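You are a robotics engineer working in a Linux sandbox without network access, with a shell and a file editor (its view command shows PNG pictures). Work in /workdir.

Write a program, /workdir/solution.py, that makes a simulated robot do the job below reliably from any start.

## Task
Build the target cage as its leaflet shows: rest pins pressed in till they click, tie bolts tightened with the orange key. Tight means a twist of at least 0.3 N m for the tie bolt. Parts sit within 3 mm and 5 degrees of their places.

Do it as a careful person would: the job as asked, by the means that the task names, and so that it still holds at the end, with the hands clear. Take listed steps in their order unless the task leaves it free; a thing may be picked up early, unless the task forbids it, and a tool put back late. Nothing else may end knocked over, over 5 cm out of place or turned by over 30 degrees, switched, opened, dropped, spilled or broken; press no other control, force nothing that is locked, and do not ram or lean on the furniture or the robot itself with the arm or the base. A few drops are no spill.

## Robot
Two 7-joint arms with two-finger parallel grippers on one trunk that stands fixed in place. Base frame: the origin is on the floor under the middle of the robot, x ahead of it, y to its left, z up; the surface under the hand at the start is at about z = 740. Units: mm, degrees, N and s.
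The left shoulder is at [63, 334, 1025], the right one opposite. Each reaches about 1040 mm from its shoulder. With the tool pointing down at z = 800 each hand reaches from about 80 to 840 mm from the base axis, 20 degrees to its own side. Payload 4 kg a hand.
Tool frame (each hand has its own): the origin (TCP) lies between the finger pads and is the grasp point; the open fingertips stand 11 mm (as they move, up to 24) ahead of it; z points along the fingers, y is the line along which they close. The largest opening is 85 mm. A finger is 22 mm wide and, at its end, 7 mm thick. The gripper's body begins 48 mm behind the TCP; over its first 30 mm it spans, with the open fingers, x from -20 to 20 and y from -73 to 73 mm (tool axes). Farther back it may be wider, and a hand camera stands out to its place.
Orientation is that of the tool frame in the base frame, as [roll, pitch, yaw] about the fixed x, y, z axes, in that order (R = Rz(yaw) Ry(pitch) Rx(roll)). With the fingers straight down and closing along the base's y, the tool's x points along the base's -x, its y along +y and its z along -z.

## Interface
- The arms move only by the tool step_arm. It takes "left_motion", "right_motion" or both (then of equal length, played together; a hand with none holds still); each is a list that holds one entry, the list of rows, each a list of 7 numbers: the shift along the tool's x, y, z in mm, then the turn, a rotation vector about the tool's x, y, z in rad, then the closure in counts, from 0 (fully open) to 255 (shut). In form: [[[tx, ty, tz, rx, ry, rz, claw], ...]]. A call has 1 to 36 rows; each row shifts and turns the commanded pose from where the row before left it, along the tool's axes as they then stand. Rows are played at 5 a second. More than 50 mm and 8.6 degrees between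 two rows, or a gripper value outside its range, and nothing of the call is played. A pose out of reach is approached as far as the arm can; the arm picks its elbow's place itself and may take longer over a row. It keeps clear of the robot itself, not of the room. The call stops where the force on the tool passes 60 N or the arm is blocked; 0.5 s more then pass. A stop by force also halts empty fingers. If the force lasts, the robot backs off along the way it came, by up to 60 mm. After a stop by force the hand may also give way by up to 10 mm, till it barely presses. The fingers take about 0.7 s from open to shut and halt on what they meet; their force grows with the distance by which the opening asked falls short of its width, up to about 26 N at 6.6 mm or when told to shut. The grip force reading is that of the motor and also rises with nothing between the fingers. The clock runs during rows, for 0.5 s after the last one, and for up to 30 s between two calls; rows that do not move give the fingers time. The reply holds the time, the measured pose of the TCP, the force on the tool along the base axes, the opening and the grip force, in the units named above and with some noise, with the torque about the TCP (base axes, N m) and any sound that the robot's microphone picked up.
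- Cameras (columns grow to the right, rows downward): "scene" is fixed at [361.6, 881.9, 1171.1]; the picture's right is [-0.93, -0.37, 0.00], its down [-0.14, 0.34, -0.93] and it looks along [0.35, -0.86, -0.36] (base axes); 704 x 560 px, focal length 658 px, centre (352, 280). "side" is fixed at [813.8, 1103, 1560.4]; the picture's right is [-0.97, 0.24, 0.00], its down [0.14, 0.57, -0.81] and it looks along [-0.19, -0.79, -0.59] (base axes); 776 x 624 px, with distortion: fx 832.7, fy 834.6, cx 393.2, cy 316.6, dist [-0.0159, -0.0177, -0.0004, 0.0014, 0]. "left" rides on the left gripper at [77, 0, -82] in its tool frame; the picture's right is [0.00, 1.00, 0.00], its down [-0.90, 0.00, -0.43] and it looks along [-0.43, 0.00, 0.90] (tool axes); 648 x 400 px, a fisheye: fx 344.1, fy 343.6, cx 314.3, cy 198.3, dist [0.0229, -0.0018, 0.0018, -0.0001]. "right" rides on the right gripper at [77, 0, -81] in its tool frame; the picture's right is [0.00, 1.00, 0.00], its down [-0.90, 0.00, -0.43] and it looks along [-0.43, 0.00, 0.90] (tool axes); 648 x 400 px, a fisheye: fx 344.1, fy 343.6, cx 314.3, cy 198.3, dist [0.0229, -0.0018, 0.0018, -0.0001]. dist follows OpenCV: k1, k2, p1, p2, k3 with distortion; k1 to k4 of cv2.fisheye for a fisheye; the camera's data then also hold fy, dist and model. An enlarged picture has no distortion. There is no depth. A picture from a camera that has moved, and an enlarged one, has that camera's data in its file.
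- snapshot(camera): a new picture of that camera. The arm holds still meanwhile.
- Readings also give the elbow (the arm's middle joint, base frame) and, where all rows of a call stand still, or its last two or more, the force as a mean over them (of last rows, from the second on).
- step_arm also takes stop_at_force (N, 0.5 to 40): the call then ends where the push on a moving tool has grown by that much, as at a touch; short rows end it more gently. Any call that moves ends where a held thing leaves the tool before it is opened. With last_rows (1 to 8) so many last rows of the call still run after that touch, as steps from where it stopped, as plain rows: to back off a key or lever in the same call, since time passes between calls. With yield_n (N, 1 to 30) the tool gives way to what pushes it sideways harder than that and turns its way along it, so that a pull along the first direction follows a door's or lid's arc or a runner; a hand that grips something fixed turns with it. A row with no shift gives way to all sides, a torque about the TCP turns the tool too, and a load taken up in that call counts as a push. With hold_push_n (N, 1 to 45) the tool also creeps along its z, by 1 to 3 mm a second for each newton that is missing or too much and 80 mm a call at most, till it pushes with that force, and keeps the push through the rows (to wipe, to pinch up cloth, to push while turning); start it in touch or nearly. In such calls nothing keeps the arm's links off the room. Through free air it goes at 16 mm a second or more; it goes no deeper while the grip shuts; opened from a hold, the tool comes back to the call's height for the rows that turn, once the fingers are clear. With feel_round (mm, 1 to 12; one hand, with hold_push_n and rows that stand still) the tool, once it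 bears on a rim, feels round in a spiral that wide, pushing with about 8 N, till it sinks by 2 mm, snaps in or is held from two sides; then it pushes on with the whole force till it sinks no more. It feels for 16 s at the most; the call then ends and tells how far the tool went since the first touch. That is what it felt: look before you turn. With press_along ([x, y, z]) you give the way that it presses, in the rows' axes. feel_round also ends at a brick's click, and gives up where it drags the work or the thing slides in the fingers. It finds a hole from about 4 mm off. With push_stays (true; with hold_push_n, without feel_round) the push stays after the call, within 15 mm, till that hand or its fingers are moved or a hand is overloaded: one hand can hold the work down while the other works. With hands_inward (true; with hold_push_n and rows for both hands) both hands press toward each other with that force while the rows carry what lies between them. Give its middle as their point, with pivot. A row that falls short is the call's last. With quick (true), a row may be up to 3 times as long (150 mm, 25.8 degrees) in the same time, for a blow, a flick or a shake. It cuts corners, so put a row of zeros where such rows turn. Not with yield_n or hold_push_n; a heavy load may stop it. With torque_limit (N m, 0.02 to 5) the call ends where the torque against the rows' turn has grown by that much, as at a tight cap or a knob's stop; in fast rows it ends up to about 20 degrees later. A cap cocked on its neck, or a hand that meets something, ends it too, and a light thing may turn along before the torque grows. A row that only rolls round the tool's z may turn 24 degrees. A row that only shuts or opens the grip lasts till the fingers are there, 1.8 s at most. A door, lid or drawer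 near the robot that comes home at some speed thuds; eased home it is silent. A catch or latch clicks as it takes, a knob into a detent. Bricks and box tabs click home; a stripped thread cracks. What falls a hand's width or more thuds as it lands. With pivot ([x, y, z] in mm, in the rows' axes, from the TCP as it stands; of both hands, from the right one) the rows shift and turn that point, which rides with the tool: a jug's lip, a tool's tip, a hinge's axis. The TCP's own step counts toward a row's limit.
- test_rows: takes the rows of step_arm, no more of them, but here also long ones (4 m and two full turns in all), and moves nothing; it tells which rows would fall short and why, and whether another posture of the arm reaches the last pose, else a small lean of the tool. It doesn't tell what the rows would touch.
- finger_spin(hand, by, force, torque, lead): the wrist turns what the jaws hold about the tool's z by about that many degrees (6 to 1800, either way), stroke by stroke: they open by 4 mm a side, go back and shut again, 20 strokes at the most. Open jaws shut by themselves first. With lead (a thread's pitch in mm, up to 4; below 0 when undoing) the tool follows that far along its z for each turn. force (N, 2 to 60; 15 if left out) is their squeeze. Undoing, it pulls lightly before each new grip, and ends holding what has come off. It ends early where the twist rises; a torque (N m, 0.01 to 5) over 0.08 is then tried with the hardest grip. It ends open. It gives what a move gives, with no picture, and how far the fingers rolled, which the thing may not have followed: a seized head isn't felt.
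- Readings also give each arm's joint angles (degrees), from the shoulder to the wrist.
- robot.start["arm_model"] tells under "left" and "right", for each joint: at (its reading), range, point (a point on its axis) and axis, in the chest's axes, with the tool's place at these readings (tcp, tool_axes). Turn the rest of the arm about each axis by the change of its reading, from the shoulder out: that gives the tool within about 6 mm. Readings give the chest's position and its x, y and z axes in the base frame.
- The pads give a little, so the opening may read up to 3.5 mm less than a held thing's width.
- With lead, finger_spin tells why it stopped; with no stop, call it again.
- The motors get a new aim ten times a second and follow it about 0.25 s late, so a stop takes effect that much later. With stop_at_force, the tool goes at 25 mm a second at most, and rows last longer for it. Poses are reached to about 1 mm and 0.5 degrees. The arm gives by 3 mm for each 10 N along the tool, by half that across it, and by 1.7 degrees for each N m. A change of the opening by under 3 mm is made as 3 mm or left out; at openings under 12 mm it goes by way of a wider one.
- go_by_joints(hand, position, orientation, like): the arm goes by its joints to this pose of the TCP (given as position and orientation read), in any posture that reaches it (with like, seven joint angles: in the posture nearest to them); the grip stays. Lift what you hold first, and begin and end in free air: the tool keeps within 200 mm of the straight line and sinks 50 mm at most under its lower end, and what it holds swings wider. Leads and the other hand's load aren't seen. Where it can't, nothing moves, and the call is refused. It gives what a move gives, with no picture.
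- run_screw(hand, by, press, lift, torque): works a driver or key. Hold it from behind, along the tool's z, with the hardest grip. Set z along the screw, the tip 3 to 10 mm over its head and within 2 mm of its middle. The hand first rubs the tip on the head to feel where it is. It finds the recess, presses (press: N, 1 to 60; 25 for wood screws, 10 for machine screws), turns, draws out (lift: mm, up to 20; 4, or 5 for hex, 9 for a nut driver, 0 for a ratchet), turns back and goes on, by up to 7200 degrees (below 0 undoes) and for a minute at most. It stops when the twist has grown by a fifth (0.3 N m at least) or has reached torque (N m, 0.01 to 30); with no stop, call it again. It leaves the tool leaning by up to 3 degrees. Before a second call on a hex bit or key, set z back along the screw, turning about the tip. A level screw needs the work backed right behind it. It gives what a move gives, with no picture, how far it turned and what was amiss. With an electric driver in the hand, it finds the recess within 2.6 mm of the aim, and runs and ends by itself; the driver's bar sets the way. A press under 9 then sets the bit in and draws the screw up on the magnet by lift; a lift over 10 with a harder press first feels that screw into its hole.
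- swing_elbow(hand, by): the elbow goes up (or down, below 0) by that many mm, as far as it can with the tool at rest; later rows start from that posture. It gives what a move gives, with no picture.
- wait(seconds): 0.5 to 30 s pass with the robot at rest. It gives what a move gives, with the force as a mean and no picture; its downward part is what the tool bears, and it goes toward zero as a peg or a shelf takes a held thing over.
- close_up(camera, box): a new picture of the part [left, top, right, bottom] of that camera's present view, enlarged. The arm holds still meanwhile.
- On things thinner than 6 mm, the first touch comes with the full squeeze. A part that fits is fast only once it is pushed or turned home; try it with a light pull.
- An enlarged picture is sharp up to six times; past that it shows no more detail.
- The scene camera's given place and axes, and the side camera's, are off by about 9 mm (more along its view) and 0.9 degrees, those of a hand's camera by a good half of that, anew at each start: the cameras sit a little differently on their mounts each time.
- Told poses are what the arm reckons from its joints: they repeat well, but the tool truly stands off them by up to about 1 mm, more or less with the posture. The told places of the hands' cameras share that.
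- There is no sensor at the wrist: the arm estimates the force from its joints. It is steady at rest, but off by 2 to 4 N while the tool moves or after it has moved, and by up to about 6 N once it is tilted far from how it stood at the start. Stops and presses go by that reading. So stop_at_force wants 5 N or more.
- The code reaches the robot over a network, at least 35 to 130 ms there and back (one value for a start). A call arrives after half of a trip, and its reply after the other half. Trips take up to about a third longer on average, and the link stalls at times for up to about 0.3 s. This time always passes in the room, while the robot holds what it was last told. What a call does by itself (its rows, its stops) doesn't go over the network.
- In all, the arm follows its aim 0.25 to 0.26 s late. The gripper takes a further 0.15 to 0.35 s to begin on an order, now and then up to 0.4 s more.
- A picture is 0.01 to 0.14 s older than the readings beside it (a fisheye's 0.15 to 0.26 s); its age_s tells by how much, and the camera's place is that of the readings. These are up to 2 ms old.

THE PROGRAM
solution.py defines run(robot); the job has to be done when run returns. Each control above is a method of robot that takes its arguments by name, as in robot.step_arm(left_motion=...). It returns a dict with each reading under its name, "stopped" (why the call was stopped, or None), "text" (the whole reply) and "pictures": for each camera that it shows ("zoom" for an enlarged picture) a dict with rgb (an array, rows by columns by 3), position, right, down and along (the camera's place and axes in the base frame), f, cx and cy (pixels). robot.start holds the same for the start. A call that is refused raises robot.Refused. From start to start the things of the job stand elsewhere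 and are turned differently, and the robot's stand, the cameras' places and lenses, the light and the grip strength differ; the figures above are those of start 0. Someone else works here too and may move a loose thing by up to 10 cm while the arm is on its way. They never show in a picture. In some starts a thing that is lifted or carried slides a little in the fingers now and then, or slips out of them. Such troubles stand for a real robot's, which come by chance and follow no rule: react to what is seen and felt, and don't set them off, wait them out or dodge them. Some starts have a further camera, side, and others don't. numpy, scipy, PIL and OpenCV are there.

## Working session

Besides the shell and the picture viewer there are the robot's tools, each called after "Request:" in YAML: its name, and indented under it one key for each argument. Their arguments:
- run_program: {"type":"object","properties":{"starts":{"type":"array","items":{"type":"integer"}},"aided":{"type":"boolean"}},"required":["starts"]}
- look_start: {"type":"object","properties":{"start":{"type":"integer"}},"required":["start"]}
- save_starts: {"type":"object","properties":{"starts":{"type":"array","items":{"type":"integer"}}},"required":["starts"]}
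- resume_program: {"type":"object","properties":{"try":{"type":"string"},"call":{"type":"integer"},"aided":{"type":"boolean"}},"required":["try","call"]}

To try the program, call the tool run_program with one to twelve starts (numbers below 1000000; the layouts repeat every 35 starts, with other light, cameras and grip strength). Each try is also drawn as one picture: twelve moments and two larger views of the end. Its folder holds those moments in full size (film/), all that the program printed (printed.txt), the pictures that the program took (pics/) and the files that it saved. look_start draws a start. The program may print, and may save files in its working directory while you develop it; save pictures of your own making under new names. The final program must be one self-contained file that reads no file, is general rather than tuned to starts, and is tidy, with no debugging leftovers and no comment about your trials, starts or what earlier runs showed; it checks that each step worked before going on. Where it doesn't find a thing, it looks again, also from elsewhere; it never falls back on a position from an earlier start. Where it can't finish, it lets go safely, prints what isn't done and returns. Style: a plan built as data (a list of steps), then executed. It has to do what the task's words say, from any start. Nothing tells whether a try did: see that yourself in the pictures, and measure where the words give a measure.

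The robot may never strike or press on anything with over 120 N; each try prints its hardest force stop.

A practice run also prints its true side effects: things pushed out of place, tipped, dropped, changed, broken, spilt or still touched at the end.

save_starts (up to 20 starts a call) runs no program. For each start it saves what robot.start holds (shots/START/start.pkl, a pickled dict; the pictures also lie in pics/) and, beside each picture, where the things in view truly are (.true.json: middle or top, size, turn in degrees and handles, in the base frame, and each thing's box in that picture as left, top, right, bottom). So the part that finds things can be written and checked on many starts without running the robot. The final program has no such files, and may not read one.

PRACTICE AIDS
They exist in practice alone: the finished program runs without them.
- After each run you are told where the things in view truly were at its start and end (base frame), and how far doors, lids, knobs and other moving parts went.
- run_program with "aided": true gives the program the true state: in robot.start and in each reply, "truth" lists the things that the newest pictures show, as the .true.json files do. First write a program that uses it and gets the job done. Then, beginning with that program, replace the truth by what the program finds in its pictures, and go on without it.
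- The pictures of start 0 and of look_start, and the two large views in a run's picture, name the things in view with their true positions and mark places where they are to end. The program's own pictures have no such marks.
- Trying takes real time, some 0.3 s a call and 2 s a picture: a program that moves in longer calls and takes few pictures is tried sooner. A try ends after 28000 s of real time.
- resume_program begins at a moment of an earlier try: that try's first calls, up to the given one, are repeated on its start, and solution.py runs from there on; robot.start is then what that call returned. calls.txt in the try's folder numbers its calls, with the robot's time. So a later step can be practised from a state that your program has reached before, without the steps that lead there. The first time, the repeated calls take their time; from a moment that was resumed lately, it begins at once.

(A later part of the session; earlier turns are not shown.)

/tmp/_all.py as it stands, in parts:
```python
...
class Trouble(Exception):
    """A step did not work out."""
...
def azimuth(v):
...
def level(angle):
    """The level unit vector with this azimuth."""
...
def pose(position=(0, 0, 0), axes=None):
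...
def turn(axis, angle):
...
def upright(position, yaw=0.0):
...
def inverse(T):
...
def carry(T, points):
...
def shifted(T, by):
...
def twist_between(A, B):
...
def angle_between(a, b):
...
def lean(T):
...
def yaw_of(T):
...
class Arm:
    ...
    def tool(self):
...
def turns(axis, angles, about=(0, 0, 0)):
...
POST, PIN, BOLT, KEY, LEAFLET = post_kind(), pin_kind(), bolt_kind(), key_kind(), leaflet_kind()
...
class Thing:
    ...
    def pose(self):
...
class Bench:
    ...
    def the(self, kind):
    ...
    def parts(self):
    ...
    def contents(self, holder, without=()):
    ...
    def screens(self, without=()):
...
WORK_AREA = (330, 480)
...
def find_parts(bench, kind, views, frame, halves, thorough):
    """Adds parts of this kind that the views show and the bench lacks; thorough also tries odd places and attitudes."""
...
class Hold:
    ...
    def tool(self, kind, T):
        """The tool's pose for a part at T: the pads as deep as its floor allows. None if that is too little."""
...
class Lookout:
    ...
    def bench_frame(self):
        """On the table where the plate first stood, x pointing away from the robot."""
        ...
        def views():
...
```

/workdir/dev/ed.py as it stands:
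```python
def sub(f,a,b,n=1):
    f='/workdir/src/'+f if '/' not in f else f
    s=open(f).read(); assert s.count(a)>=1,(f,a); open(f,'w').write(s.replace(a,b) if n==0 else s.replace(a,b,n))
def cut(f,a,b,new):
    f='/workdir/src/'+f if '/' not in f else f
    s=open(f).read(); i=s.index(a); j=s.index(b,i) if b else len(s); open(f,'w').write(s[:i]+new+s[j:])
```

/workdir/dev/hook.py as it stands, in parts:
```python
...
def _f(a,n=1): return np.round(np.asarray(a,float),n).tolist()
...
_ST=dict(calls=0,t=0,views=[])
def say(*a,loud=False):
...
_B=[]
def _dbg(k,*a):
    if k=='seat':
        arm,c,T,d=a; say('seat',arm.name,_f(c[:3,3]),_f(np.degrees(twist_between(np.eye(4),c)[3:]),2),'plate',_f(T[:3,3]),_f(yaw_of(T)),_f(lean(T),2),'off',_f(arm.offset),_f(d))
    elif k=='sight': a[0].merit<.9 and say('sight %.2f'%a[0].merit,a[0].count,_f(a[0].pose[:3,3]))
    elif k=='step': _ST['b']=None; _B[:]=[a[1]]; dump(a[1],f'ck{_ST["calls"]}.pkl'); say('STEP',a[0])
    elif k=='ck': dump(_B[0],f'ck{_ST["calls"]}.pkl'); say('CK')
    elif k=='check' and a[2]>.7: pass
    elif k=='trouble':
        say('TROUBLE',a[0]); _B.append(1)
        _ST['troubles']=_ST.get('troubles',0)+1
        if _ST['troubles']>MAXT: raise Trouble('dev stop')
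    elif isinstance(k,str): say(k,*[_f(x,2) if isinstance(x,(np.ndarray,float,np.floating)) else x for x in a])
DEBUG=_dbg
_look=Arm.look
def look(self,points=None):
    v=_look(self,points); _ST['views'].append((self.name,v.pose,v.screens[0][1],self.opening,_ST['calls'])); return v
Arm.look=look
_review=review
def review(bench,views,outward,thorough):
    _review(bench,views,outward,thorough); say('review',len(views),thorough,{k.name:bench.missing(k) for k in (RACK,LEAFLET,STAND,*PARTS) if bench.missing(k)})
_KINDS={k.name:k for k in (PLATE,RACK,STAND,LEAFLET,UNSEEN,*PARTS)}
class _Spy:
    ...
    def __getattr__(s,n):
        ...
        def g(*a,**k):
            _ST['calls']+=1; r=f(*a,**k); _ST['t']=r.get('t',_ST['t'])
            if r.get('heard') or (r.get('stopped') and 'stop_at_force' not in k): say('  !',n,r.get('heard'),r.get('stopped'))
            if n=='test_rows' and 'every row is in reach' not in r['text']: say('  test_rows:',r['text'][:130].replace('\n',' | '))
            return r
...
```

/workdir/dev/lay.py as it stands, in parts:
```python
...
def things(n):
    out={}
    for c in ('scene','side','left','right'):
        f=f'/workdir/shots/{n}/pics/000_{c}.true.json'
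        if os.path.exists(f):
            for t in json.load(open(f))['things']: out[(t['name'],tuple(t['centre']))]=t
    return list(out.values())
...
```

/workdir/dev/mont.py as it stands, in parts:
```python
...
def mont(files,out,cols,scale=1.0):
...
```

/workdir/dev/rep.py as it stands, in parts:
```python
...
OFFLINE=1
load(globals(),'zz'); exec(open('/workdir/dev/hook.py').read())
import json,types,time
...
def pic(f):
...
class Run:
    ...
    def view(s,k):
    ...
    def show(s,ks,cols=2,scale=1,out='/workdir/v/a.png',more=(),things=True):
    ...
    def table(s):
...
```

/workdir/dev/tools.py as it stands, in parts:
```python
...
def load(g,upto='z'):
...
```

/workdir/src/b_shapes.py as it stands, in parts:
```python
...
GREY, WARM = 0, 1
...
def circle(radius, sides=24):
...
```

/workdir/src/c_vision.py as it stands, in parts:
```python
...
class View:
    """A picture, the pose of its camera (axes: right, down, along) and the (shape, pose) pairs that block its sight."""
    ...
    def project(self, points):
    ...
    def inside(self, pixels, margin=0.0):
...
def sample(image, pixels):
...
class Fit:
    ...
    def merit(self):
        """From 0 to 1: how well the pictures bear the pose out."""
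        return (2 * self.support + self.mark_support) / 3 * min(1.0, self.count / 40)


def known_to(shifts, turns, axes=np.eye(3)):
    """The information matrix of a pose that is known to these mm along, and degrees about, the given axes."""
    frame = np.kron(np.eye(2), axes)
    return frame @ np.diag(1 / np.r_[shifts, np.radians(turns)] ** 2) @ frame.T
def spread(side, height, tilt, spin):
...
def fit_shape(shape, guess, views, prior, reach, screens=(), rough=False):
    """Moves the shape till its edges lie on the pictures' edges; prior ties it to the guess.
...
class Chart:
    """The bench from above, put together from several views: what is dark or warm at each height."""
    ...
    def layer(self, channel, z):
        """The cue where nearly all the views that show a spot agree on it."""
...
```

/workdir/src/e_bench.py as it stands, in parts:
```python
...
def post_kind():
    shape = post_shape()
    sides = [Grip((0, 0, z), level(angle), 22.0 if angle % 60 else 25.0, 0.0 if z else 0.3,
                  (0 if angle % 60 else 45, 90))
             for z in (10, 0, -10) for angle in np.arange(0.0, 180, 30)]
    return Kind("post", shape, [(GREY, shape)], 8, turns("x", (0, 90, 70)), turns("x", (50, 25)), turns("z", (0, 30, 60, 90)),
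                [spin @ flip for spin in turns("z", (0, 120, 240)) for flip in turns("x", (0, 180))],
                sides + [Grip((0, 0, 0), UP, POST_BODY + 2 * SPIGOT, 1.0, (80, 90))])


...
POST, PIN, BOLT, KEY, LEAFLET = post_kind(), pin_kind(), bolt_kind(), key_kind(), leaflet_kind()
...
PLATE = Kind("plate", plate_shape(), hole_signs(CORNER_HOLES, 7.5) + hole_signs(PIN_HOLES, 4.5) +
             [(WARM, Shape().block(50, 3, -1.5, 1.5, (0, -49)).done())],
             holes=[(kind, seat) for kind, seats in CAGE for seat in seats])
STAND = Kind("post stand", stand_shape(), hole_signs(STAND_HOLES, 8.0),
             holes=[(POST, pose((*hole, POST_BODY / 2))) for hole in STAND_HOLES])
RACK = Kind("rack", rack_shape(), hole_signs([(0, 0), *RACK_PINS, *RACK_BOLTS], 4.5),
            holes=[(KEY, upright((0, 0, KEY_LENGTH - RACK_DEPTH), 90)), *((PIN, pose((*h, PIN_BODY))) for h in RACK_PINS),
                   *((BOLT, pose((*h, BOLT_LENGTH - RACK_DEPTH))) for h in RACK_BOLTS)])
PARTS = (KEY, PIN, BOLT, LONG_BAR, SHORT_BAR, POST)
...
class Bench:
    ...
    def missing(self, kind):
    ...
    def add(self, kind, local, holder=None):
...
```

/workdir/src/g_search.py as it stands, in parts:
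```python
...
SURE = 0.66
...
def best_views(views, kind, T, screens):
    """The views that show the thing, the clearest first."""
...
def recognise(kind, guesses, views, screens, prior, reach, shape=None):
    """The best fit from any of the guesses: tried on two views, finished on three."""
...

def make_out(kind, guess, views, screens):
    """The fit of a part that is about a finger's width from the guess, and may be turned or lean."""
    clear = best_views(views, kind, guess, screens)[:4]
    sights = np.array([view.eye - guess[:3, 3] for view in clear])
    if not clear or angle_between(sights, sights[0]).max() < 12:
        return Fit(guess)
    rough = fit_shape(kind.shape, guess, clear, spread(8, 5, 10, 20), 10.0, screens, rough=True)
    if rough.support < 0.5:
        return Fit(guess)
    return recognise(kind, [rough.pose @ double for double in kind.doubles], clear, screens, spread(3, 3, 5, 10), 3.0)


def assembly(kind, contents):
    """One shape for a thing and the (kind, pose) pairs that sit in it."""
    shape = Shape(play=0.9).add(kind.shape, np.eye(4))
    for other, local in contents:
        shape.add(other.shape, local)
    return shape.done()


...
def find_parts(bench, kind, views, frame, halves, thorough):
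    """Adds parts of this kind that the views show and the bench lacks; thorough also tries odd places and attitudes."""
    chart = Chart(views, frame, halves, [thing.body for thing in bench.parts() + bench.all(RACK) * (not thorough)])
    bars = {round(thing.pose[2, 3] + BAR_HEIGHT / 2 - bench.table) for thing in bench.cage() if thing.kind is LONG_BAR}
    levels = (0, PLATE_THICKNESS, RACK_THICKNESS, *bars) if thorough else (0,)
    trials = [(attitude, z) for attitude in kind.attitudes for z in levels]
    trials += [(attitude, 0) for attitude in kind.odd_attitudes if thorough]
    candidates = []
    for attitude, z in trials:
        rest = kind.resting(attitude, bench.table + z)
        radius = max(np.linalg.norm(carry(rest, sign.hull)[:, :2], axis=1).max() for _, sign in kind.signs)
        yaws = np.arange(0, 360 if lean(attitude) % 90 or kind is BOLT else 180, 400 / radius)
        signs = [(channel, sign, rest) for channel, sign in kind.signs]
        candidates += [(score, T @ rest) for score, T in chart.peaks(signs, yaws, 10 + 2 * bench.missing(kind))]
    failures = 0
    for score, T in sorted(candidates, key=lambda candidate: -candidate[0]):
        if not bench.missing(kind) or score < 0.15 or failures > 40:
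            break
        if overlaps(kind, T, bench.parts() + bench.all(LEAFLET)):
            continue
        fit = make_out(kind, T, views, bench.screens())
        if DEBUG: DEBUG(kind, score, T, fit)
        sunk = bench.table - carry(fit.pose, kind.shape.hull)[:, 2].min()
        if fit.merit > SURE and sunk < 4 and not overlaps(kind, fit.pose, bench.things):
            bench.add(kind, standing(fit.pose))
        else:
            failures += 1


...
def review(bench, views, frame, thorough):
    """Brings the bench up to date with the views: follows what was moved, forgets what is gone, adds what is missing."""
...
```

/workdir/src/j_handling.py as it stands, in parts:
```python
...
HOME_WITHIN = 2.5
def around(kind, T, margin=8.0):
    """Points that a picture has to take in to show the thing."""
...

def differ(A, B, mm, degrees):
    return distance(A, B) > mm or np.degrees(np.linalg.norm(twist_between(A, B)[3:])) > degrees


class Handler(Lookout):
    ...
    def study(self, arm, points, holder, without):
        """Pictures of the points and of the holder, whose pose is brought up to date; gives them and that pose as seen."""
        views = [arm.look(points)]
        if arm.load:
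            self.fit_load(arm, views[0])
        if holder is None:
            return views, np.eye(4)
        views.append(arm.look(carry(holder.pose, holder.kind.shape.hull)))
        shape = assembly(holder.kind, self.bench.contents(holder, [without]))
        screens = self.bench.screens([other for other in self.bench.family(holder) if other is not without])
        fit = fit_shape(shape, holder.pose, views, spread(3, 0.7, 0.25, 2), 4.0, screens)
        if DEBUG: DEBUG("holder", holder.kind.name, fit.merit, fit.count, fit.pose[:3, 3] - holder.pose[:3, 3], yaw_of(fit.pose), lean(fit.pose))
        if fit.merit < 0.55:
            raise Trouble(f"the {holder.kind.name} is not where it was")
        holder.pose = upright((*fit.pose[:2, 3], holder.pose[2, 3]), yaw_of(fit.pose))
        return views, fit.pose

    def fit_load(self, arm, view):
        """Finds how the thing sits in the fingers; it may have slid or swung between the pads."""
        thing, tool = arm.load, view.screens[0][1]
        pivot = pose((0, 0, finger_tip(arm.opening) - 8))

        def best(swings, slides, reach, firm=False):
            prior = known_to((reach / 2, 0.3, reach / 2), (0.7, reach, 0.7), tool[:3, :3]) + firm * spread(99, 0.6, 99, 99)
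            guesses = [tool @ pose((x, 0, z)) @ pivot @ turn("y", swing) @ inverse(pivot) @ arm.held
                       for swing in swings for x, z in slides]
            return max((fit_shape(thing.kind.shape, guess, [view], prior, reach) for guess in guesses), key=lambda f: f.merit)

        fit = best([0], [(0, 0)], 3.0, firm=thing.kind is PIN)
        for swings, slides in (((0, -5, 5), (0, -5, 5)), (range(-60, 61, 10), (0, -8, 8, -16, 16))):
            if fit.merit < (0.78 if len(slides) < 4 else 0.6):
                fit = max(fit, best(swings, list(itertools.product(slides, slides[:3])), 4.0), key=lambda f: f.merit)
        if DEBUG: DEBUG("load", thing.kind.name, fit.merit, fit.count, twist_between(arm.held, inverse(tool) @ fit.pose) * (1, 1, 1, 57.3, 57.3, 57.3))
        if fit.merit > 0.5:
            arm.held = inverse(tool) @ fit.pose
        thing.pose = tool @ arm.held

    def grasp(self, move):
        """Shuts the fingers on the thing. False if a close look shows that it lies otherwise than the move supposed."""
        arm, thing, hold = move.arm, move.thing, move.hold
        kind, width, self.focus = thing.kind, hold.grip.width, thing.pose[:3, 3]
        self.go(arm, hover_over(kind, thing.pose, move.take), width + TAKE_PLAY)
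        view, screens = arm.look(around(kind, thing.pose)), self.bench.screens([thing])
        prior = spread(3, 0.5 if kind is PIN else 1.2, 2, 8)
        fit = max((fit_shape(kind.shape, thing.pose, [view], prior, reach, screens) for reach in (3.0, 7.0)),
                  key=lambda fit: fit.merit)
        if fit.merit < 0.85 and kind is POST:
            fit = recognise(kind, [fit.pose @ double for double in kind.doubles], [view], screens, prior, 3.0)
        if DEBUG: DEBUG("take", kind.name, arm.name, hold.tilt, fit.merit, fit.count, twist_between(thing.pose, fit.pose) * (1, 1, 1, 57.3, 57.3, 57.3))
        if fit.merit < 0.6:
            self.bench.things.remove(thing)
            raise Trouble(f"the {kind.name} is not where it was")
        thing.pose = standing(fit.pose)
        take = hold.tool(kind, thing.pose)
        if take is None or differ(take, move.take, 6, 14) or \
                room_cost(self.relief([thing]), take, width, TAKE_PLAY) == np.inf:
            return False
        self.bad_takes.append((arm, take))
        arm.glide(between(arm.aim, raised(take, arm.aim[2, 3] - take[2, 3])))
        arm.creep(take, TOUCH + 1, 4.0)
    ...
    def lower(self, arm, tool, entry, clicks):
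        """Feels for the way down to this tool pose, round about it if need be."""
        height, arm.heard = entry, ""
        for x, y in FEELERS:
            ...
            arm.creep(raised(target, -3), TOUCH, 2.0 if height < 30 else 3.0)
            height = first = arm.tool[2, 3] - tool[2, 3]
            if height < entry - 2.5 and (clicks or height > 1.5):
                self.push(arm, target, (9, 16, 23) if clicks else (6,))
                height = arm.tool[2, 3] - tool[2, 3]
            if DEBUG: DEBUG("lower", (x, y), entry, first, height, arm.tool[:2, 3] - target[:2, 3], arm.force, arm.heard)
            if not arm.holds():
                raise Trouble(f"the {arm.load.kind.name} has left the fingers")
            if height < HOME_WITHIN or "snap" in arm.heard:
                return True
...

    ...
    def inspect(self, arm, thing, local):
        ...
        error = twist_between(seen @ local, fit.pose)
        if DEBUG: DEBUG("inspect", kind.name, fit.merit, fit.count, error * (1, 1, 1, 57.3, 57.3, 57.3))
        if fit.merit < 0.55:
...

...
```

```bash
cd /workdir/dev; cat > p.py <<'E'
from ed import *
cut('j_handling.py','''        def best(swings, slides, reach, firm=False):''','''        thing.pose = tool @ arm.held

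    def grasp''','''        def best(swings, slides, reach):
            prior = known_to((reach / 2, 0.8, reach / 2), (0.7, reach, 0.7), tool[:3, :3])
            guesses = [tool @ pose((x, 0, z)) @ pivot @ turn("y", swing) @ inverse(pivot) @ arm.held
                       for swing, x, z in itertools.product(swings, slides[:3], slides)]
            return max((fit_shape(thing.kind.shape, guess, [view], prior, reach) for guess in guesses), key=Fit.weight)

        fit = best([0], [0], 1.6 if thing.kind is PIN else 2.5)
        for doubtful, swings, slides in ((0.82, (0, -6, 6), (0, -4, 4)), (0.6, range(-60, 61, 10), (0, -8, 8, -16, 16))):
            if fit.merit < doubtful:
                other = best(swings, slides, 4.0)
                fit = other if other.merit > 0.68 and other.weight() > 1.3 * fit.weight() else fit
        if DEBUG: DEBUG("load", thing.kind.name, fit.merit, fit.count, twist_between(arm.held, inverse(tool) @ fit.pose) * (1, 1, 1, 57.3, 57.3, 57.3), thing.kind.shape, fit.pose)
        if fit.merit > 0.6:
            arm.held = inverse(tool) @ fit.pose
''')
sub('c_vision.py','''        return (2 * self.support + self.mark_support) / 3 * min(1.0, self.count / 40)
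''','''        return (2 * self.support + self.mark_support) / 3 * min(1.0, self.count / 40)

    def weight(self):
        """By which to rank fits to the same pictures."""
        return self.merit * self.count
''')
cut('j_handling.py','''        view, screens = arm.look(around(kind, thing.pose))''','''        if fit.merit < 0.6:
            self.bench.things.remove(thing)
            raise Trouble(f"the {kind.name} is not where it was")''','''        fit = close_fit(kind, thing.pose, arm.look(around(kind, thing.pose)), self.bench.screens([thing]))
        if DEBUG: DEBUG("take", kind.name, arm.name, hold.tilt, fit.merit, fit.count, twist_between(thing.pose, fit.pose) * (1, 1, 1, 57.3, 57.3, 57.3), kind.shape, fit.pose)
''')
sub('j_handling.py','''def differ(A''','''def close_fit(kind, T, view, screens):
    """The fit, to one view from close by, of a part that rests about at T."""
    prior, middle = spread(3, 0.5 if kind is PIN else 1.0, 2, 8), pose(carry(T, kind.signs[0][1].hull.mean(0)))
    fits = [fit_shape(kind.shape, T, [view], prior, reach, screens) for reach in (3.0, 7.0)]
    if max(fits, key=Fit.weight).merit < 0.82:
        T = shifted(T, max(fits, key=Fit.weight).pose[:3, 3] - T[:3, 3])
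        guesses = [middle @ spin @ inverse(middle) @ T for spin in turns("z", (-7, 7, -14, 14))]
        guesses += [T @ double for double in kind.doubles if kind is POST]
        fits += [fit_shape(kind.shape, guess, [view], prior, 3.0, screens) for guess in guesses]
    return max(fits, key=Fit.weight)


def differ(A''')
sub('j_handling.py','''            height = first = arm.tool[2, 3] - tool[2, 3]
''','''            height = arm.tool[2, 3] - tool[2, 3]
            if DEBUG: first = height
''')
sub('j_handling.py','''            if height < HOME_WITHIN or "snap" in arm.heard:''','''            if height < (HOME_WITHIN if clicks else POST_ENTRY / 2) or "snap" in arm.heard:'''.replace('POST_ENTRY','SPIGOT'))
sub('j_handling.py','''error * (1, 1, 1, 57.3, 57.3, 57.3))''','''error * (1, 1, 1, 57.3, 57.3, 57.3), kind.shape, fit.pose)''')
sub('j_handling.py','''yaw_of(fit.pose), lean(fit.pose))''','''yaw_of(fit.pose), lean(fit.pose), shape, fit.pose)''')
sub('/workdir/dev/hook.py','''    elif isinstance(k,str): say(k,*[''','''    elif isinstance(k,str):
        if len(a)>2 and isinstance(a[-2],Shape):
            sh,T=a[-2:]; a=a[:-2]; n=len(_ST['views'])-1
            if k!='holder': _ST.setdefault('fits',[]).append((n-(k=='inspect' and _ST.get('two',0)==n),k,a[0],T))
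            else: _ST['two']=n; _ST.setdefault('fits',[]).append((n,k,(a[0],[(x.name,l) for x,l in _B[0].bench.contents(_B[0].bench.the(_KINDS[a[0]]))]),T))
            c=carry(T,(sh.hull.max(0)+sh.hull.min(0))/2 if k!='holder' else (0,0,-7)); tr=[t for t in _ST.get('truth',[]) if np.linalg.norm(t['centre']-c)<25]
            if tr:
                t=min(tr,key=lambda t:np.linalg.norm(t['centre']-c)); a=(*a,'| err',_f(c-t['centre']),t['yaw'],t['tilt'])
        say(k,*[''')
sub('/workdir/dev/hook.py','''            if r.get('heard') or''','''            if r.get('truth'): _ST['truth']=r['truth']['things'] if isinstance(r['truth'],dict) else r['truth']
            if r.get('heard') or''')
E
python3 p.py; cat > t17.py <<'E'
from rep import *
r=Run(sys.argv[1]); r.table(); print([ (t['centre'],t['yaw'],t['tilt']) for t in lay.things(r.n%35) if 'post' in t['name']])
r.show(range(10,19),3,.7)
E
python3 t17.py 018_start3
```

```text
plate      [693.9  62.8 753.9] yaw -85 lean 0 
rack       [ 570.1 -168.1  769.9] yaw 7 lean 0 
leaflet    [791.5 111.5 739.9] yaw -90 lean 0 
post stand [640.  274.6 751.9] yaw 0 lean 0 
key        [ 569.9 -168.4  829.7] yaw 97 lean 0 rack
rest pin   [ 505.7 -220.   802.9] yaw 7 lean 0 rack
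rest pin   [ 500.6 -176.3  802.9] yaw 7 lean 0 rack
rest pin   [ 495.4 -132.6  802.9] yaw 7 lean 0 rack
tie bolt   [ 653.  -190.5  885.5] yaw 10 lean 0 rack
tie bolt   [ 645.2 -127.1  885.4] yaw 7 lean 1 rack
tie bolt   [ 712.6 -183.4  885.2] yaw 6 lean 0 rack
tie bolt   [ 705.  -120.1  885.1] yaw 13 lean 0 rack
long bar   [528.   33.1 747. ] yaw 93 lean 0 
long bar   [460.8  77.4 746.8] yaw 91 lean 0 
short bar  [580.7 -19.1 747.9] yaw 79 lean 0 
short bar  [578.8  97.2 747.5] yaw 86 lean 0 
post       [438.7 -65.9 769.5] yaw 164 lean 0 
post       [480.5 271.1 767.2] yaw 116 lean 0 
post       [801.  367.4 770.1] yaw -143 lean 0 
post       [526.  179.1 769.2] yaw 125 lean 0 
post       [668.1 198.8 769.4] yaw 156 lean 0 
post       [778.9 227.9 759.5] yaw 128 lean 64 
post       [468.4 212.4 768.5] yaw 163 lean 0 
[([480.0, 272.0, 770.0], -131.0, 0), ([436.0, -65.0, 770.0], 34.0, 0), ([666.0, 199.0, 770.0], -88.0, 0), ([524.0, 180.0, 770.0], 128.0, 0), ([467.0, 213.0, 770.0], 169.0, 0), ([777.0, 228.0, 760.0], -90.0, 63), ([540.0, 354.0, 760.0], -32.0, 64), ([799.0, 367.0, 770.0], 95.0, 0)]
```

View /workdir/v/a.png

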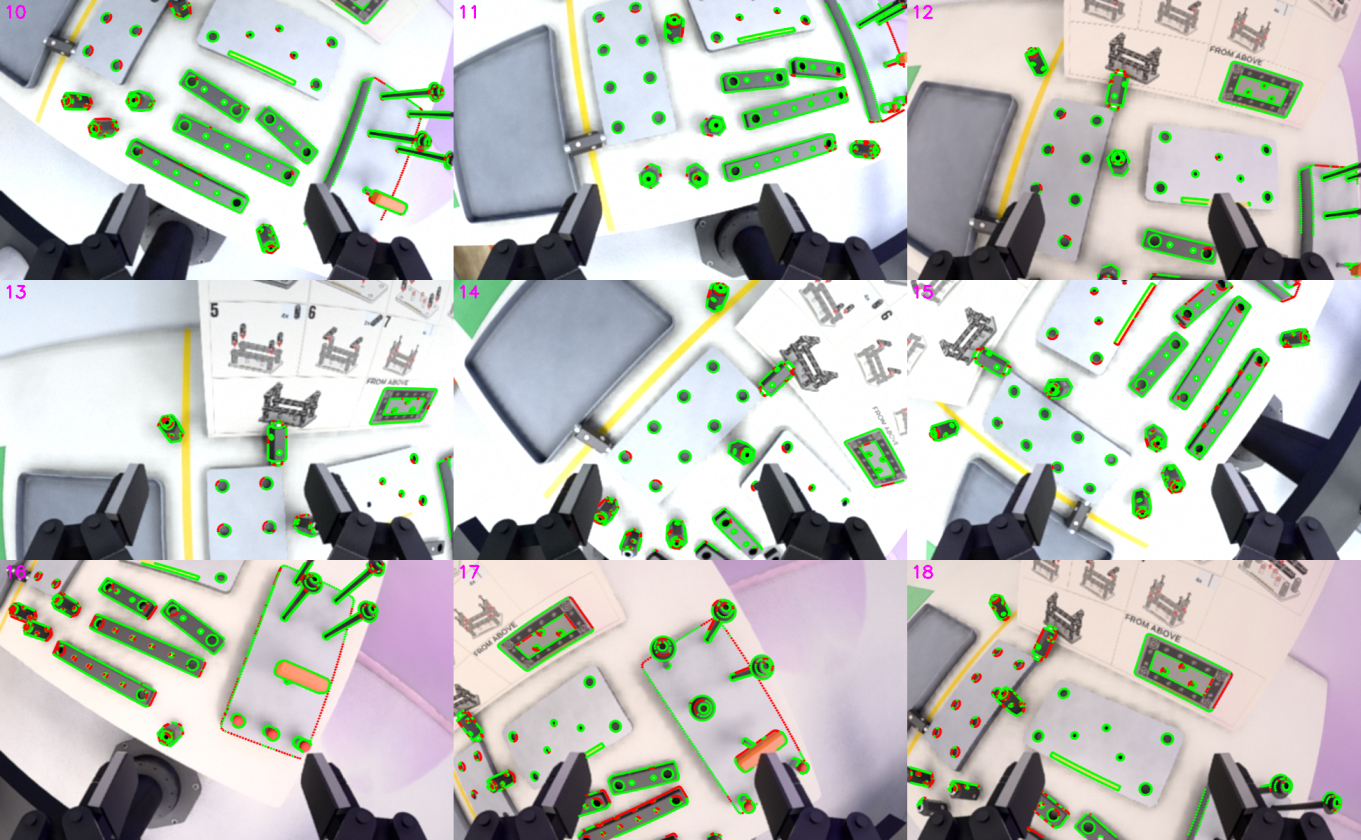

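```bash
cd /workdir/dev; cat t10.py; cat > t18.py <<'E'
from rep import *
for n in range(35):
    T=lay.things(n); print(n,[(int(t['tilt']),int(t['centre'][2])) for t in T if t['tilt'] or ('post' in t['name'] and t['centre'][2]!=770)],end='; ')
print()
r=Run('018_start3'); views=[r.view(k) for k in range(10,20)]; b=r.b
def dbg(k,*a):
    if k is POST: print('%.2f'%a[0],a[1][:3,3].round(),'%.0f %.0f'%(lean(a[1]),azimuth(a[1][:3,2])),'-> %.2f'%a[2].merit,a[2].pose[:3,3].round(),'%.0f %.0f'%(lean(a[2].pose),azimuth(a[2].pose[:3,2]))) if np.linalg.norm(a[1][:2,3]-(540,354))<40 else print(end='.')
DEBUG=dbg
find_parts(b,POST,views,r.L.bench_frame(),WORK_AREA,False); print('thorough')
find_parts(b,POST,views,r.L.bench_frame(),WORK_AREA,True)
E
python3 t18.py
```

```text
from rep import *
import rep
r=Run(sys.argv[1]); V=[r.view(k) for k in range(10,20)]
b=Bench(); b.table=r.b.table; b.add(PLATE,r.L.home)
def D(k,*a):
    if isinstance(k,Kind) and (a[2].merit>.3 or k is PIN): s,T,f=a; print(k.name,'%.2f'%s,T[:3,3].round(),round(lean(T)),'->',f.pose[:3,3].round(),round(lean(f.pose)),'m %.2f s %.2f k %.2f'%(f.merit,f.support,f.mark_support),f.count)
rep.DEBUG=D
review(b,V,r.L.bench_frame(),False)
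r.b=b; r.show([16,17,18,19],2,1)
0 [(90, 751), (90, 751)]; 1 []; 2 [(65, 760), (0, 776)]; 3 [(63, 760), (64, 760)]; 4 []; 5 [(69, 759)]; 6 [(67, 759)]; 7 []; 8 []; 9 [(63, 760)]; 10 []; 11 [(0, 776), (90, 751)]; 12 []; 13 []; 14 [(90, 751)]; 15 [(64, 760)]; 16 [(0, 776)]; 17 [(90, 751), (66, 759), (64, 760)]; 18 [(77, 756), (90, 751)]; 19 []; 20 [(64, 760)]; 21 [(90, 751)]; 22 []; 23 []; 24 [(90, 751), (77, 756), (90, 751)]; 25 [(0, 776), (78, 755)]; 26 [(90, 751)]; 27 []; 28 [(69, 760), (0, 776)]; 29 []; 30 [(67, 759)]; 31 [(0, 776), (65, 759)]; 32 [(90, 751), (0, 776)]; 33 [(0, 776), (0, 776), (90, 751)]; 34 [(90, 751)]; 
thorough
```

```bash
cd /workdir/dev; sed -i 's/^DEBUG=dbg/import rep; rep.DEBUG=dbg/; /^for n in range/,+1d' t18.py; python3 t18.py; cat > t19.py <<'E'
from rep import *
ims=[]
for n in range(35):
    for t in lay.things(n):
        if 0<t['tilt']<85:
            best=None
            for c in ('left','right','side','scene'):
                f=f'/workdir/shots/{n}/pics/000_{c}.png'
                if not os.path.exists(f): continue
                v=View(pic(f)); uv=v.project(np.array(t['centre']))
                if v.inside(uv,15) and any(u['centre']==t['centre'] for u in json.load(open(f[:-4]+'.true.json'))['things']):
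                    s=v.focal[0]/np.linalg.norm(v.eye-t['centre'])
                    if best is None or s>best[0]: best=(s,f,uv)
            s,f,uv=best; im=cv2.imread(f); M=np.array([[2/s,0,110-uv[0]*2/s],[0,2/s,110-uv[1]*2/s]]); im=cv2.warpAffine(im,M,(220,220),flags=cv2.INTER_CUBIC)
            cv2.putText(im,f"{n} {t['tilt']}",(3,18),0,.6,(255,0,255),2); ims.append(im)
mont(ims,'/workdir/v/a.png',5,1)
E
python3 t19.py
```

```text
.0.47 [550. 361. 751.] 90 -90 -> 0.26 [549. 360. 751.] 93 -94
...0.40 [553. 356. 758.] 70 85 -> 0.35 [550. 355. 757.] 69 78
.0.39 [544. 345. 751.] 90 -10 -> 0.00 [544. 345. 751.] 90 -10
.....0.33 [546. 375. 751.] 90 -131 -> 0.00 [546. 375. 751.] 90 -131
...0.27 [552. 341. 769.] 0 0 -> 0.00 [552. 341. 769.] 0 0
.0.24 [552. 371. 769.] 0 0 -> 0.00 [552. 371. 769.] 0 0
....thorough
...0.47 [550. 361. 751.] 90 -90 -> 0.26 [549. 360. 751.] 93 -94
.0.46 [548. 356. 765.] 90 -117 -> 0.00 [548. 356. 765.] 90 -117
....0.40 [553. 356. 758.] 70 85 -> 0.35 [550. 355. 757.] 69 78
.0.39 [544. 345. 751.] 90 -10 -> 0.00 [544. 345. 751.] 90 -10
0.39 [553. 358. 772.] 70 -90 -> 0.00 [553. 358. 772.] 70 -90
0.39 [549. 346. 781.] 90 -90 -> 0.00 [549. 346. 781.] 90 -90
....0.37 [550. 338. 765.] 90 136 -> 0.00 [550. 338. 765.] 90 136
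.0.36 [555. 366. 763.] 50 -75 -> 0.00 [555. 366. 763.] 50 -75
...0.35 [544. 370. 765.] 90 163 -> 0.00 [544. 370. 765.] 90 163
..........0.33 [546. 375. 751.] 90 -131 -> 0.00 [546. 375. 751.] 90 -131
....
```

View /workdir/v/a.png

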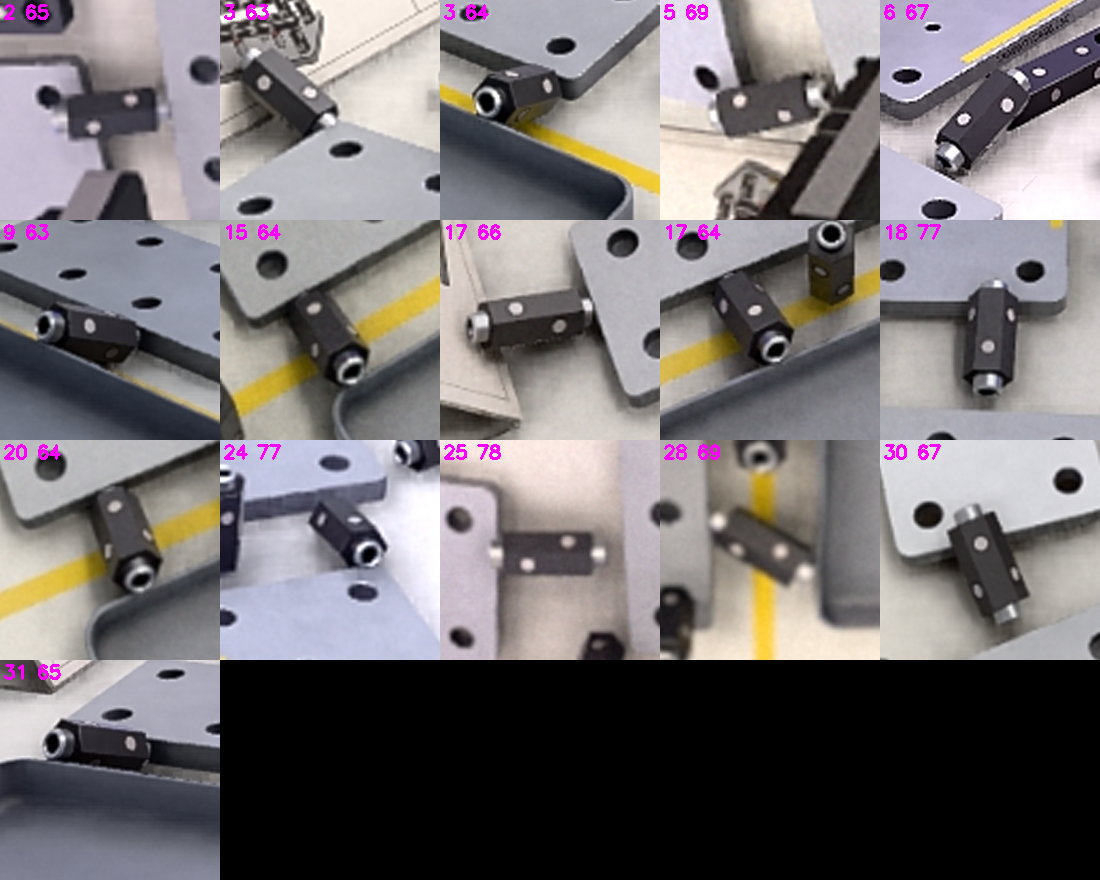

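```bash
cd /workdir/dev; cat > t20.py <<'E'
from rep import *
r=Run('018_start3'); views=[r.view(k) for k in range(10,20)]; b=r.b
fr=upright((600,380,740),0); ims=[]
for z in (752,762,770):
    c=Chart(views,fr,(180,180),[t.body for t in b.parts()],1.0); ims.append(cv2.cvtColor((255*c.layer(GREY,z)).astype(np.uint8),8))
g=np.mgrid[-180:181,-180:181]
for k,z in ((1,765),(4,765),(2,765),(0,765),(3,765),(5,765)):
    v=views[k]; P=np.stack([g[1]+600,g[0]+380,np.full(g[0].shape,z)],-1); ims.append(sample(v.rgb,v.project(P))[...,::-1].copy())
for im in ims: cv2.circle(im,(540-420,354-200),3,(0,0,255),-1)
mont(ims,'/workdir/v/a.png',3,1)
E
python3 t20.py
```

```text
(no output)
```

View /workdir/v/a.png

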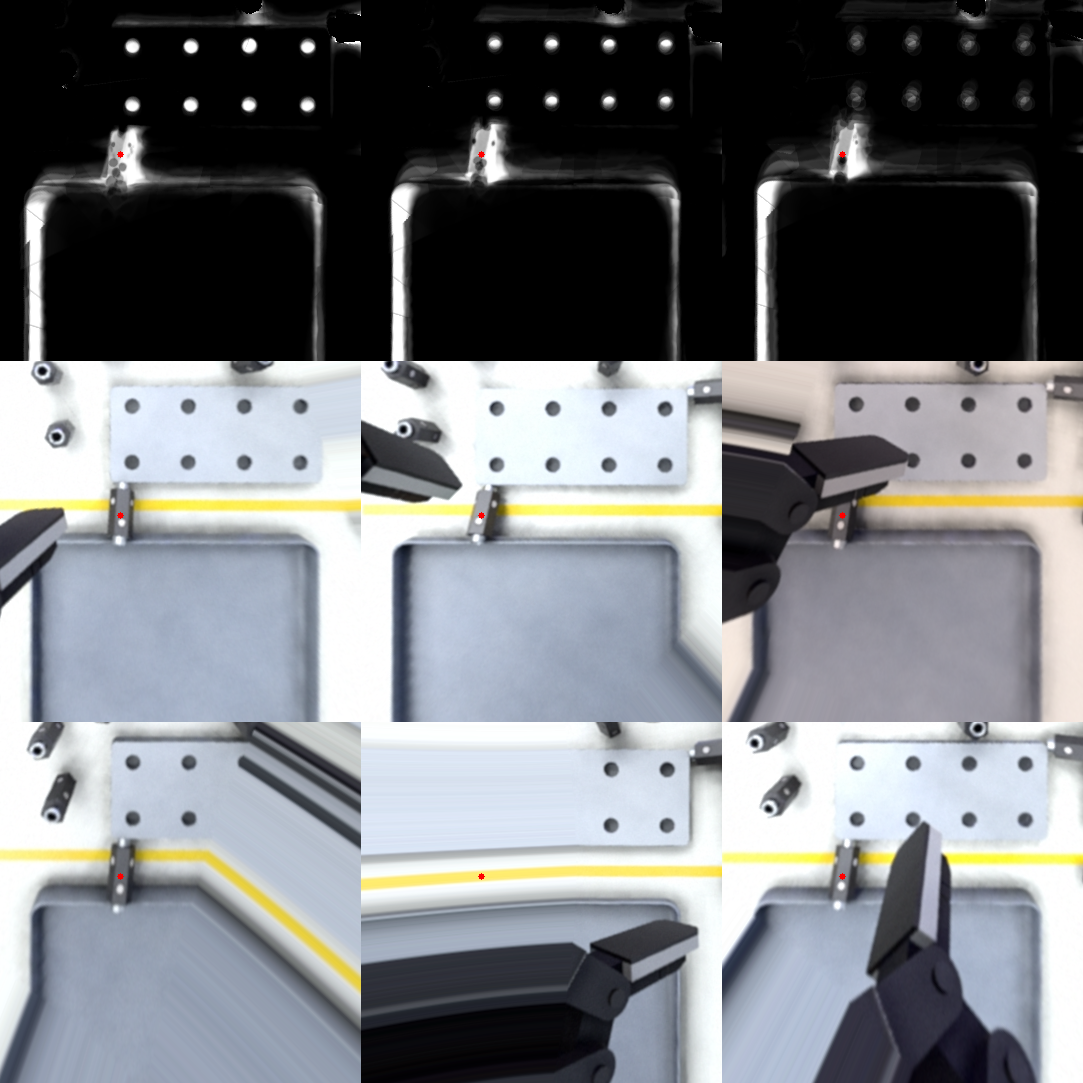

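```bash
cd /workdir/dev; cat > p.py <<'E'
from ed import *
cut('g_search.py','def make_out(','def assembly(','''def make_out(kind, guess, views, screens, thorough):
    """The fit of a part that is about a finger's width from the guess, and may be turned or lean."""
    clear = best_views(views, kind, guess, screens)[:4]
    sights = np.array([view.eye - guess[:3, 3] for view in clear])
    if not clear or angle_between(sights, sights[0]).max() < 12:
        return Fit(guess)

    def refined(T):
        return recognise(kind, [T @ double for double in kind.doubles], clear, screens, spread(3, 3, 5, 10), 3.0)

    rough = fit_shape(kind.shape, guess, clear, spread(8, 5, 10, 20), 10.0, screens, rough=True)
    fit = refined(rough.pose) if rough.support > 0.5 else Fit(guess)
    if thorough and fit.merit < SURE:
        starts = [shifted(guess, 8 * level(angle)) for angle in np.arange(0.0, 360, 60)]
        near = max((fit_shape(kind.shape, T, clear[:3], spread(5, 4, 12, 15), 5.0, screens) for T in starts), key=Fit.weight)
        fit = refined(near.pose) if near.support > 0.4 else fit
    return fit


''')
sub('g_search.py','make_out(kind, T, views, bench.screens())','make_out(kind, T, views, bench.screens(), thorough and failures < 12)')
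sub('e_bench.py','turns("x", (0, 90, 70)), turns("x", (50, 25))','turns("x", (0, 90, 66)), turns("x", (78, 50, 25))')
E
python3 p.py; cat > t21.py <<'E'
from rep import *
import rep
for name in sys.argv[1:]:
    r=Run(name); V=[r.view(k) for k in range(10,20)]
    b=Bench(); b.table=r.b.table; b.add(PLATE,r.L.home); log=[]
    def D(k,*a):
        if isinstance(k,Kind) and a[0]: log.append((k,a[0],a[2]))
    rep.DEBUG=D
    for th in (False,True):
        t0=time.time(); review(b,V,r.L.bench_frame(),th); miss={k.name:b.missing(k) for k in (RACK,LEAFLET,STAND,*PARTS) if b.missing(k)}
        print(name,th,miss,'%.0fs'%(time.time()-t0),end=' | ')
        if not miss: break
    T=[np.array(t['centre']) for t in lay.things(r.n%35) if 'post' in t['name']]
    ok=lambda f:min(np.linalg.norm(f.pose[:3,3]-c) for c in T)<6
    print('true',sorted(round(f.merit,2) for k,s,f in log if k is POST and ok(f) and f.merit>.5)[:4],'false',sorted(round(f.merit,2) for k,s,f in log if k is POST and not ok(f))[-2:])
E
python3 t21.py 018_start3 018_start0 018_start24 018_start1; ls ../runs | tr '\n' ' '
```

```text
[  15|  16|t222|c114|v29] review 10 False {'post': 2}
018_start3 False {'post': 2} 15s | [  37|  37|t222|c114|v29] review 10 True {'post': 2}
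018_start3 True {'post': 2} 21s | true [np.float64(0.76), np.float64(0.79), np.float64(0.84), np.float64(0.91)] false [np.float64(0.38), np.float64(0.4)]
[  57|  56|t478|c315|v72] review 10 False {'rest pin': 1}
018_start0 False {'rest pin': 1} 20s | [  73|  72|t478|c315|v72] review 10 True {'rest pin': 1}
018_start0 True {'rest pin': 1} 16s | true [np.float64(0.76), np.float64(0.82), np.float64(0.83), np.float64(0.84)] false [np.float64(0.18), np.float64(0.39)]
[  85|  84|t444|c318|v75] review 10 False {}
018_start24 False {} 12s | true [np.float64(0.82), np.float64(0.82), np.float64(0.85), np.float64(0.85)] false [np.float64(0.39)]
[  97|  96|t214|c150|v42] review 10 False {}
018_start1 False {} 12s | true [np.float64(0.76), np.float64(0.79), np.float64(0.79), np.float64(0.79)] false [np.float64(0.26), np.float64(0.32)]
003_start0 004_start0 005_start0 005_start7 005_start8 006_start7 007_start7 008_start7 009_start7 010_start7 011_start42 011_start7 012_start42 013_start42 014_start0 014_start10 014_start12 014_start13 014_start17 014_start2 014_start24 014_start26 014_start28 014_start33 014_start34 014_start5 015_start24 016_start24 017_start1 018_start0 018_start1 018_start24 018_start3 
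```

```bash
cd /workdir/dev; cat > t22.py <<'E'
from rep import *
import rep
def go(name,kind,pts):
    r=Run(name,sorted([os.path.basename(f) for f in glob.glob('/workdir/runs/'+name+'/ck*')]+['bench.pkl'])[-1 if 0 else 0] if 0 else 'bench.pkl'); V=[r.view(k) for k in range(10,20)]
    b=Bench(); b.table=r.b.table; b.add(PLATE,r.L.home)
    def D(k,*a):
        if k is kind and any(np.linalg.norm(a[1][:2,3]-p)<30 for p in pts): print('%.2f'%a[0],a[1][:3,3].round(),'%.0f %.0f'%(lean(a[1]),azimuth(a[1][:3,2])),'-> %.2f'%a[2].merit,a[2].count,a[2].pose[:3,3].round(),'%.0f %.0f'%(lean(a[2].pose),azimuth(a[2].pose[:3,2])))
    rep.DEBUG=D
    review(b,V,r.L.bench_frame(),False)
    if kind is POST: review(b,V,r.L.bench_frame(),True)
    r.b=b; return r
go('018_start3',POST,[(540,354),(777,228)])
r=go('018_start0',PIN,[(468,-50),(468,-94),(468,-138)]); r.show([16,17,18,19],2,1)
E
python3 t22.py
```

```text
0.47 [550. 361. 751.] 90 -90 -> 0.26 121 [549. 360. 751.] 93 -94
0.47 [783. 234. 751.] 90 -144 -> 0.00 0 [783. 234. 751.] 90 -144
0.40 [553. 356. 759.] 66 88 -> 0.35 143 [550. 355. 757.] 66 77
0.39 [544. 345. 751.] 90 -10 -> 0.00 0 [544. 345. 751.] 90 -10
0.36 [768. 227. 751.] 90 150 -> 0.00 0 [768. 227. 751.] 90 150
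0.34 [554. 371. 759.] 66 -90 -> 0.00 0 [554. 371. 759.] 66 -90
0.33 [546. 375. 751.] 90 -131 -> 0.00 0 [546. 375. 751.] 90 -131
0.28 [785. 236. 759.] 66 -136 -> 0.00 0 [785. 236. 759.] 66 -136
0.27 [552. 336. 759.] 66 -76 -> 0.00 0 [552. 336. 759.] 66 -76
0.27 [552. 341. 769.] 0 0 -> 0.00 0 [552. 341. 769.] 0 0
0.24 [552. 371. 769.] 0 0 -> 0.00 0 [552. 371. 769.] 0 0
0.19 [556. 356. 769.] 0 0 -> 0.00 0 [556. 356. 769.] 0 0
0.18 [786. 224. 769.] 0 0 -> 0.00 0 [786. 224. 769.] 0 0
[  16|  16|t222|c114|v29] review 10 False {'post': 2}
0.47 [550. 361. 751.] 90 -90 -> 0.26 121 [549. 360. 751.] 93 -94
0.47 [783. 234. 751.] 90 -144 -> 0.00 0 [783. 234. 751.] 90 -144
0.40 [553. 356. 759.] 66 88 -> 0.35 143 [550. 355. 757.] 66 77
0.39 [544. 345. 751.] 90 -10 -> 0.00 0 [544. 345. 751.] 90 -10
0.36 [768. 227. 751.] 90 150 -> 0.00 0 [768. 227. 751.] 90 150
0.34 [554. 371. 759.] 66 -90 -> 0.00 0 [554. 371. 759.] 66 -90
0.33 [546. 375. 751.] 90 -131 -> 0.00 0 [546. 375. 751.] 90 -131
0.27 [552. 341. 769.] 0 0 -> 0.00 0 [552. 341. 769.] 0 0
0.24 [552. 371. 769.] 0 0 -> 0.00 0 [552. 371. 769.] 0 0
0.47 [550. 361. 751.] 90 -90 -> 0.26 121 [549. 360. 751.] 93 -94
0.47 [783. 234. 751.] 90 -144 -> 0.00 0 [783. 234. 751.] 90 -144
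0.46 [776. 228. 765.] 90 16 -> 0.47 149 [776. 228. 763.] 87 4
0.46 [548. 356. 765.] 90 -117 -> 0.00 0 [548. 356. 765.] 90 -117
0.40 [553. 356. 755.] 78 96 -> 0.31 128 [550. 359. 753.] 80 85
0.40 [553. 356. 759.] 66 88 -> 0.35 143 [550. 355. 757.] 66 77
0.39 [544. 345. 751.] 90 -10 -> 0.00 0 [544. 345. 751.] 90 -10
0.39 [791. 227. 765.] 90 123 -> 0.00 0 [791. 227. 765.] 90 123
0.39 [549. 346. 781.] 90 -90 -> 0.00 0 [549. 346. 781.] 90 -90
0.37 [553. 356. 773.] 66 -90 -> 0.00 0 [553. 356. 773.] 66 -90
0.37 [550. 338. 765.] 90 136 -> 0.00 0 [550. 338. 765.] 90 136
0.36 [555. 366. 763.] 50 -75 -> 0.00 0 [555. 366. 763.] 50 -75
0.36 [768. 227. 751.] 90 150 -> 0.00 0 [768. 227. 751.] 90 150
0.35 [544. 370. 765.] 90 163 -> 0.00 0 [544. 370. 765.] 90 163
[  37|  37|t222|c114|v29] review 10 True {'post': 2}
0.00 [ 467. -139.  803.] 0 0 -> 0.47 73 [ 466. -138.  803.] 0 81
0.00 [466. -95. 803.] 0 0 -> 0.65 196 [465. -95. 802.] 1 -18
0.00 [465. -51. 803.] 0 0 -> 0.91 277 [465. -51. 804.] 1 -164
[  56|  56|t478|c315|v72] review 10 False {'rest pin': 1}
```

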